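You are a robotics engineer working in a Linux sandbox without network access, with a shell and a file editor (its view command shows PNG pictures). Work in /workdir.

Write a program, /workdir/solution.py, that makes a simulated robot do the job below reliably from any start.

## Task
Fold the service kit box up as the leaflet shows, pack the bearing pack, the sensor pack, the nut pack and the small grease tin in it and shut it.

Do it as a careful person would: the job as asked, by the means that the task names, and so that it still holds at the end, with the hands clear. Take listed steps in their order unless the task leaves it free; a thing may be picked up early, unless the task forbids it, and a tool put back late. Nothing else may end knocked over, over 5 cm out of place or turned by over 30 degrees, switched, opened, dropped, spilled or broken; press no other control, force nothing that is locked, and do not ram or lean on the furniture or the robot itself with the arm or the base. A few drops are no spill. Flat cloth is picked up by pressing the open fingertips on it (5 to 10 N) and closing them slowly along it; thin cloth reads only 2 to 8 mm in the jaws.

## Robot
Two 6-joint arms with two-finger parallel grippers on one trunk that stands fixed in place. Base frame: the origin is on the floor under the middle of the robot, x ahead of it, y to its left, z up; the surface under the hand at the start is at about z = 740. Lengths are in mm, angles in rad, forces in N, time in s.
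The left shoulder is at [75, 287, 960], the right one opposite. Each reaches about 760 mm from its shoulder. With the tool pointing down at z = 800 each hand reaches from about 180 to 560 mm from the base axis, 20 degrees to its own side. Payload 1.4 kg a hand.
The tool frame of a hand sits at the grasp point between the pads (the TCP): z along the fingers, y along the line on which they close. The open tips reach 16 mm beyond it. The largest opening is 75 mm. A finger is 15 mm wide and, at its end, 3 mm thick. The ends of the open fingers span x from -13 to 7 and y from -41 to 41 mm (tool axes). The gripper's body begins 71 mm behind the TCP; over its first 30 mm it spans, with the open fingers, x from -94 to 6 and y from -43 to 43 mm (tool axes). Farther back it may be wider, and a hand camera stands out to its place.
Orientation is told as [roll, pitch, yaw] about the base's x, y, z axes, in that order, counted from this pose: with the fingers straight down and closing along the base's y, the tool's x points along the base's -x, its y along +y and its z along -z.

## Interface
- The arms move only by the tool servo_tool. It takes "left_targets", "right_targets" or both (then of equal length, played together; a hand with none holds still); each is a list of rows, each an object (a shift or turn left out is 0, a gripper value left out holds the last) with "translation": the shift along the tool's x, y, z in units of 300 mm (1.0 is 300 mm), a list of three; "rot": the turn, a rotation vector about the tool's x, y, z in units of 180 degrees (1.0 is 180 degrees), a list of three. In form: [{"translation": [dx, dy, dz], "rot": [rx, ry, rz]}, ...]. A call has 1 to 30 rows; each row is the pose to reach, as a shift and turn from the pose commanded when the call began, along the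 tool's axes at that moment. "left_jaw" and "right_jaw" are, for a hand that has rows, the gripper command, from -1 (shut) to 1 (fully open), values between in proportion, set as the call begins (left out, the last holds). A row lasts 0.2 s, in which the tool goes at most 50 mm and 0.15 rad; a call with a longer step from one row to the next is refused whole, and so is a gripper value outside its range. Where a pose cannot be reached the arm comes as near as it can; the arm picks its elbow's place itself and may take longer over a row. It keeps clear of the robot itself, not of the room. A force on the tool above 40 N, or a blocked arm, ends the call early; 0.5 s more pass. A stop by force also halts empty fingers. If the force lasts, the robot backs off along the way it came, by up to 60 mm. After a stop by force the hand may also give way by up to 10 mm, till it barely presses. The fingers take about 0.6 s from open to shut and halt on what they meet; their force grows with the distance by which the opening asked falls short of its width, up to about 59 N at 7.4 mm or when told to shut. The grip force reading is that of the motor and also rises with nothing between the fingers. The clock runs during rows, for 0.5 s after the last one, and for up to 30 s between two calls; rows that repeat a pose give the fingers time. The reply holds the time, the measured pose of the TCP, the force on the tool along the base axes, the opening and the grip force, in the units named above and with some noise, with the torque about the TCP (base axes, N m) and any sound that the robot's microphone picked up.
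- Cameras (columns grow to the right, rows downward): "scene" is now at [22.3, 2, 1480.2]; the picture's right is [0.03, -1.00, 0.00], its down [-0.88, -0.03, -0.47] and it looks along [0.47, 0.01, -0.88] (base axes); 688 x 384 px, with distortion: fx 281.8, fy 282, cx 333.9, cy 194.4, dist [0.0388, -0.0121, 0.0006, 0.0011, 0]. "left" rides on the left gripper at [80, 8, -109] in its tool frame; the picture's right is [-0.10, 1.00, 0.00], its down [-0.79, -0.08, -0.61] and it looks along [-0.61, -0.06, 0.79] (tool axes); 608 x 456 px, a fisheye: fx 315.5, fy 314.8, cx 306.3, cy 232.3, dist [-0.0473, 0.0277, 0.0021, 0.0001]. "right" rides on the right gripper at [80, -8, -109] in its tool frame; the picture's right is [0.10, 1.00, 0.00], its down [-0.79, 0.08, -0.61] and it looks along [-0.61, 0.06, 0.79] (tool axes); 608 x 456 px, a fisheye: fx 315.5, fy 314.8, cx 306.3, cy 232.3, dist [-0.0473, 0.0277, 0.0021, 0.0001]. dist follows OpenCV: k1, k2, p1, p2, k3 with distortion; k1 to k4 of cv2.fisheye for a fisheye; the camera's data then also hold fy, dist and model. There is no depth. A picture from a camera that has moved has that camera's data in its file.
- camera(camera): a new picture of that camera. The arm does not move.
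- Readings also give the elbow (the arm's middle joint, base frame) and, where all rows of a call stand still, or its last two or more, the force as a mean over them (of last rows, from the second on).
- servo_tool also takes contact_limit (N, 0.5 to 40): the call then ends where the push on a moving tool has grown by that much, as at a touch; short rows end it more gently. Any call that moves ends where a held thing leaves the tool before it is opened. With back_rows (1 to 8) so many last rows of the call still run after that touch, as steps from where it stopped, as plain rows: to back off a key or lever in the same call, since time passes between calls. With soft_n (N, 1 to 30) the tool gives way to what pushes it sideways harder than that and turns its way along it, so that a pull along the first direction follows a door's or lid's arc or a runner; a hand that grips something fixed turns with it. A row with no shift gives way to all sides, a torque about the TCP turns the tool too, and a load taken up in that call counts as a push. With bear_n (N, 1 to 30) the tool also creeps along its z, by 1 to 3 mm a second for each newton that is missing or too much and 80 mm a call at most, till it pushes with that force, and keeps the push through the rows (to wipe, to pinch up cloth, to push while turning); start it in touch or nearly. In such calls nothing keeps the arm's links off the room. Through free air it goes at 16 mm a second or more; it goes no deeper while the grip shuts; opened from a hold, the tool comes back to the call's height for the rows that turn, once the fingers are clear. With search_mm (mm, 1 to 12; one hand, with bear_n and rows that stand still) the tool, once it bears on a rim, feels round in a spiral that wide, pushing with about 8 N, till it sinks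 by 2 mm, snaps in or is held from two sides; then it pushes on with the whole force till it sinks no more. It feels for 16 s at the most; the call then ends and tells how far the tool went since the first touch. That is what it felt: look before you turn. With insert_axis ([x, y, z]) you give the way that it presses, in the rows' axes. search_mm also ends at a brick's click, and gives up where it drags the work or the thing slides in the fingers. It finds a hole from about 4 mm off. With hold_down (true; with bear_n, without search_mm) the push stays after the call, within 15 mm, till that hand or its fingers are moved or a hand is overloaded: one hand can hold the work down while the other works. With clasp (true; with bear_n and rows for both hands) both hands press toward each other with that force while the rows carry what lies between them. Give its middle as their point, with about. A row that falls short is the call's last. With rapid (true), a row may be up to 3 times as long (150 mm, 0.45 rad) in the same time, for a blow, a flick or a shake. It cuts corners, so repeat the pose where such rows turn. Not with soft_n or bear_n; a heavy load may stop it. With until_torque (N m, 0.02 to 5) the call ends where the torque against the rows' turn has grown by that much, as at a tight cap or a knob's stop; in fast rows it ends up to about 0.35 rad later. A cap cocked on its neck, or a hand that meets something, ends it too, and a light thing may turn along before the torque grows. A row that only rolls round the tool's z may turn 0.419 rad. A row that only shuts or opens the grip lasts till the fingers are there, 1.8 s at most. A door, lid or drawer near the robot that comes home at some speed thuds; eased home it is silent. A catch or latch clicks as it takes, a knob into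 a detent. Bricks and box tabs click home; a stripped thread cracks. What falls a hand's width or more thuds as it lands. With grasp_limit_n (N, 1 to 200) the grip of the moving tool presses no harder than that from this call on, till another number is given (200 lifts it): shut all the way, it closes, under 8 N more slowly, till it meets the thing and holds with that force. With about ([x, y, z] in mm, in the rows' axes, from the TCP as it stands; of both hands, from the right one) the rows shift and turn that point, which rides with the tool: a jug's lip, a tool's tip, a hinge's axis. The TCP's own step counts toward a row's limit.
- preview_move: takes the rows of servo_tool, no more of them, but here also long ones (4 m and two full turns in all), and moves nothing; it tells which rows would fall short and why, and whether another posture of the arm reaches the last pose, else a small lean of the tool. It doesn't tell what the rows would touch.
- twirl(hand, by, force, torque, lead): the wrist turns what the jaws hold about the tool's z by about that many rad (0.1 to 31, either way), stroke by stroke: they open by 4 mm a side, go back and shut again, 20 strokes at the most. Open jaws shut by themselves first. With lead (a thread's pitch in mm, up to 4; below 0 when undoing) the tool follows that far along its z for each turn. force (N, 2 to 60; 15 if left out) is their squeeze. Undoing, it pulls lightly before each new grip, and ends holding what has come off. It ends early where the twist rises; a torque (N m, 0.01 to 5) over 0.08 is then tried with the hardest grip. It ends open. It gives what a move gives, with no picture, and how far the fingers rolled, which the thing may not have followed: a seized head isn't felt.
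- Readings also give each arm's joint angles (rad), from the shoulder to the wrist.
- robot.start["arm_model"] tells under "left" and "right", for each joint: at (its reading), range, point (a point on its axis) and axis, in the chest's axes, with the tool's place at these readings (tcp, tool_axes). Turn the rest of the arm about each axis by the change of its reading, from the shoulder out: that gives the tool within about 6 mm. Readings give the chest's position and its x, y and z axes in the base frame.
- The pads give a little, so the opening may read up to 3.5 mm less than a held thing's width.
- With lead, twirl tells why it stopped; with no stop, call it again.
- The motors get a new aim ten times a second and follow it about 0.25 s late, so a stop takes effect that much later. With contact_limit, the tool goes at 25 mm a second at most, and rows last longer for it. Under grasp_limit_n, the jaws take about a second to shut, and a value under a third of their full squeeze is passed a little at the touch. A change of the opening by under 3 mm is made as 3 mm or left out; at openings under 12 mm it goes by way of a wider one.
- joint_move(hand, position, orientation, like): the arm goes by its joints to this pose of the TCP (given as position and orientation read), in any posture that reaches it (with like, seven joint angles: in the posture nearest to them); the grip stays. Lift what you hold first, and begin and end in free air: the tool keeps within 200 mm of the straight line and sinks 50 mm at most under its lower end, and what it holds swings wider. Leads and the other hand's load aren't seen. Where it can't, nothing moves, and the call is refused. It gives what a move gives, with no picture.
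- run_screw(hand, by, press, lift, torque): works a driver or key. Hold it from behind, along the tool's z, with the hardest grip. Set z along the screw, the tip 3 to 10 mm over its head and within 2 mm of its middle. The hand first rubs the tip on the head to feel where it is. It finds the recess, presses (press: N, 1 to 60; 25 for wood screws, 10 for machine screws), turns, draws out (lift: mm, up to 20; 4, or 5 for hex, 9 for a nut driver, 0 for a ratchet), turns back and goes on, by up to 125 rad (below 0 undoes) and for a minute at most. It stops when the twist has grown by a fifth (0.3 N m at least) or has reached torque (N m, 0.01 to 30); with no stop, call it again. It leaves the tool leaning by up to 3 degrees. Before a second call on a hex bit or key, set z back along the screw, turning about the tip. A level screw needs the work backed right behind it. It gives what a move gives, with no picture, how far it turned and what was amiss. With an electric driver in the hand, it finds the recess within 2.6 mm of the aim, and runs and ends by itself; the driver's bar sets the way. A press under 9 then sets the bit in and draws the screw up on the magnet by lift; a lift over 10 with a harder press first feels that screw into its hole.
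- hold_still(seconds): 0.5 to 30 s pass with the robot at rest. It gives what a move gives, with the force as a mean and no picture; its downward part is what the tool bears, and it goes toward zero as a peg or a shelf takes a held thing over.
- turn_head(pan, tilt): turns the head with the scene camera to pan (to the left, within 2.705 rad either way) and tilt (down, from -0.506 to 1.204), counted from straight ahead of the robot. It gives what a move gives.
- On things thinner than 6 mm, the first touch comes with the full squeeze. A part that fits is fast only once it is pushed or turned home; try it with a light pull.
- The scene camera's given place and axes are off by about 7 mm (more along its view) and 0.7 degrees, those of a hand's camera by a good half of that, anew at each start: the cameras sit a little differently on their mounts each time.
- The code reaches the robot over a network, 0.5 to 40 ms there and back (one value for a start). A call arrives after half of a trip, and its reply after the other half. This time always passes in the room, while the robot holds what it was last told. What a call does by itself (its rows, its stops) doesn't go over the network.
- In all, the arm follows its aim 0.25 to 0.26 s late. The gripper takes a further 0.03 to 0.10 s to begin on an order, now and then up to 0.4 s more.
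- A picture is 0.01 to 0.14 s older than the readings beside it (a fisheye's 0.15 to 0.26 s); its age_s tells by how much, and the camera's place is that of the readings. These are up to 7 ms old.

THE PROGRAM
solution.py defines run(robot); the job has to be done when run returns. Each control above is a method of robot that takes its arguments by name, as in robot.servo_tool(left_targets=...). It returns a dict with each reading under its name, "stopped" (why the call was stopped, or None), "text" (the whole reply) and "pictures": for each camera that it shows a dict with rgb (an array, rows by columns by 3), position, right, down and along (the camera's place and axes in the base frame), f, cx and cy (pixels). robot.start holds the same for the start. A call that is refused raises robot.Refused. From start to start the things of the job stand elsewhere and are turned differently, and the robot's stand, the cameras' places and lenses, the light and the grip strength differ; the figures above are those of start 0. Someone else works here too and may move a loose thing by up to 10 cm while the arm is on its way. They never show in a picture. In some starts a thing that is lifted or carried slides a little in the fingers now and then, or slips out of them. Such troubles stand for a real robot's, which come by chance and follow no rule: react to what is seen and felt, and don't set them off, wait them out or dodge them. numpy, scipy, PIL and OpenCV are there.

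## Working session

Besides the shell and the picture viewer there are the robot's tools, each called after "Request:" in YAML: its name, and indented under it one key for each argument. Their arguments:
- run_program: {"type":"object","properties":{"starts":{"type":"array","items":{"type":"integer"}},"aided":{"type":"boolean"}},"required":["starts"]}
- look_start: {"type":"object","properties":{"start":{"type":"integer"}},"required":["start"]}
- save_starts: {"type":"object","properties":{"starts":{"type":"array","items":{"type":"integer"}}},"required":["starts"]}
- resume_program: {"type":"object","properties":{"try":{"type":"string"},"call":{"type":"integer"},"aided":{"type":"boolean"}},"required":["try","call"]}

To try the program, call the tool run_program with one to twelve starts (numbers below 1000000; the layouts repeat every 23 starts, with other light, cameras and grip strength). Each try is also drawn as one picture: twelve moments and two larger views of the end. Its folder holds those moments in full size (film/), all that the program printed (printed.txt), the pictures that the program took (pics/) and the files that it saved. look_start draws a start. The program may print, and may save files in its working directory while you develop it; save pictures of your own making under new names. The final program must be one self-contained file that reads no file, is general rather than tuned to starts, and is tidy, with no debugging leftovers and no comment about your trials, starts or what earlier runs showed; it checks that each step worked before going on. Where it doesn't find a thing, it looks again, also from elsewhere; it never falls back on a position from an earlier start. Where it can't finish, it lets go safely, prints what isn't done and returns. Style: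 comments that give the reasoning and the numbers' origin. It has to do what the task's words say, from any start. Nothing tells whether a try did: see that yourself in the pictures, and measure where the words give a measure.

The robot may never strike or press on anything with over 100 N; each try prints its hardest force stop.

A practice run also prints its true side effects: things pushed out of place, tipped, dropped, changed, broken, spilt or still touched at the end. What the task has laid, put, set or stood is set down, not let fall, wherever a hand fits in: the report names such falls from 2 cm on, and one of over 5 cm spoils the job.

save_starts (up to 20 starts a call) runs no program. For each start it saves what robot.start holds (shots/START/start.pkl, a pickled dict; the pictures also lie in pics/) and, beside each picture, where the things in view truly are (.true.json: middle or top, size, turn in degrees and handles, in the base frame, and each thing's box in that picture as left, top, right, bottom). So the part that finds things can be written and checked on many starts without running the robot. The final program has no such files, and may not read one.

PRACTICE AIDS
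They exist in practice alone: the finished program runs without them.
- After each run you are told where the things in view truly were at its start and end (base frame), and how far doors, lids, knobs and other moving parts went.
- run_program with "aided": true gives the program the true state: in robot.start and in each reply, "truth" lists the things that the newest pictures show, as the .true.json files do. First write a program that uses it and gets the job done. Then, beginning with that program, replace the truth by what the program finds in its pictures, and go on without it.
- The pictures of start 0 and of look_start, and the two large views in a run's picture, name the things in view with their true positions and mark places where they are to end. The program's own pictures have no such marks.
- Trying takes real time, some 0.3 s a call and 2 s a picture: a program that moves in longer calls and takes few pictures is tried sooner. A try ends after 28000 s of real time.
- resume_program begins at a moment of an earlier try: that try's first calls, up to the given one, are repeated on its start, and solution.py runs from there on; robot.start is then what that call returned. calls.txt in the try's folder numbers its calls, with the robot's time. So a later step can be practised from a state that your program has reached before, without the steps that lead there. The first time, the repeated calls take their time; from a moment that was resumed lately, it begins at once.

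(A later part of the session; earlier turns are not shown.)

View /workdir/pics/chk_138.png

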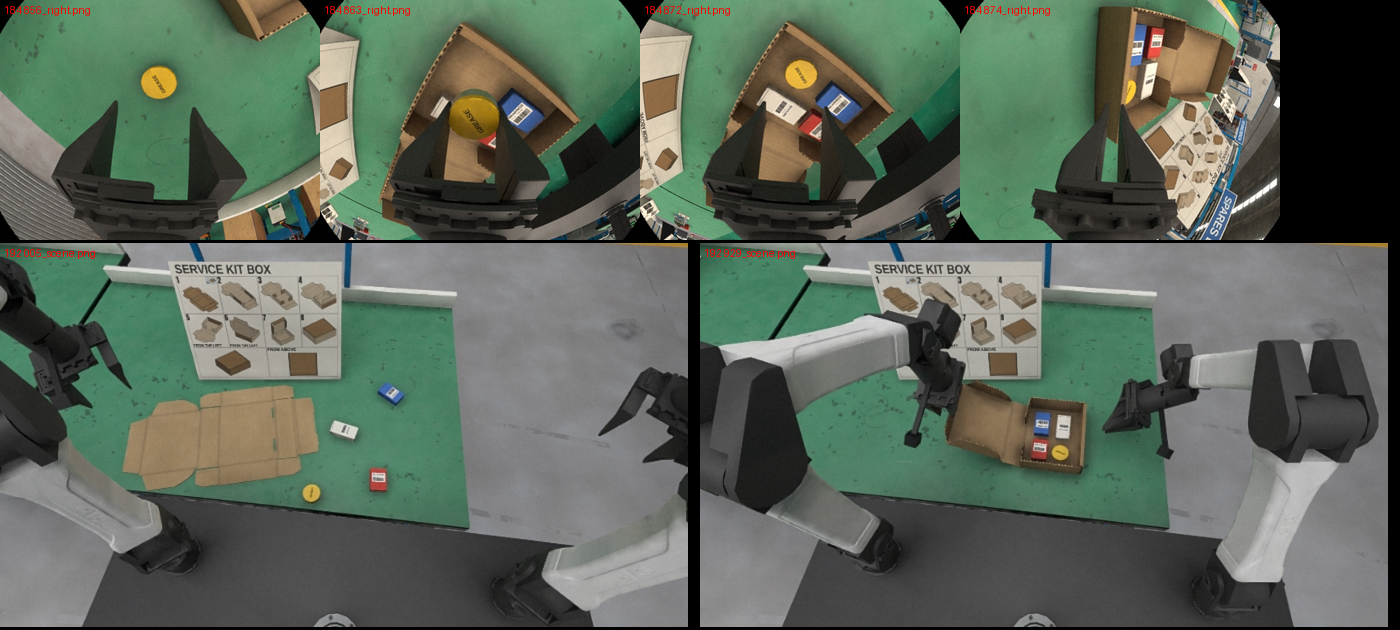

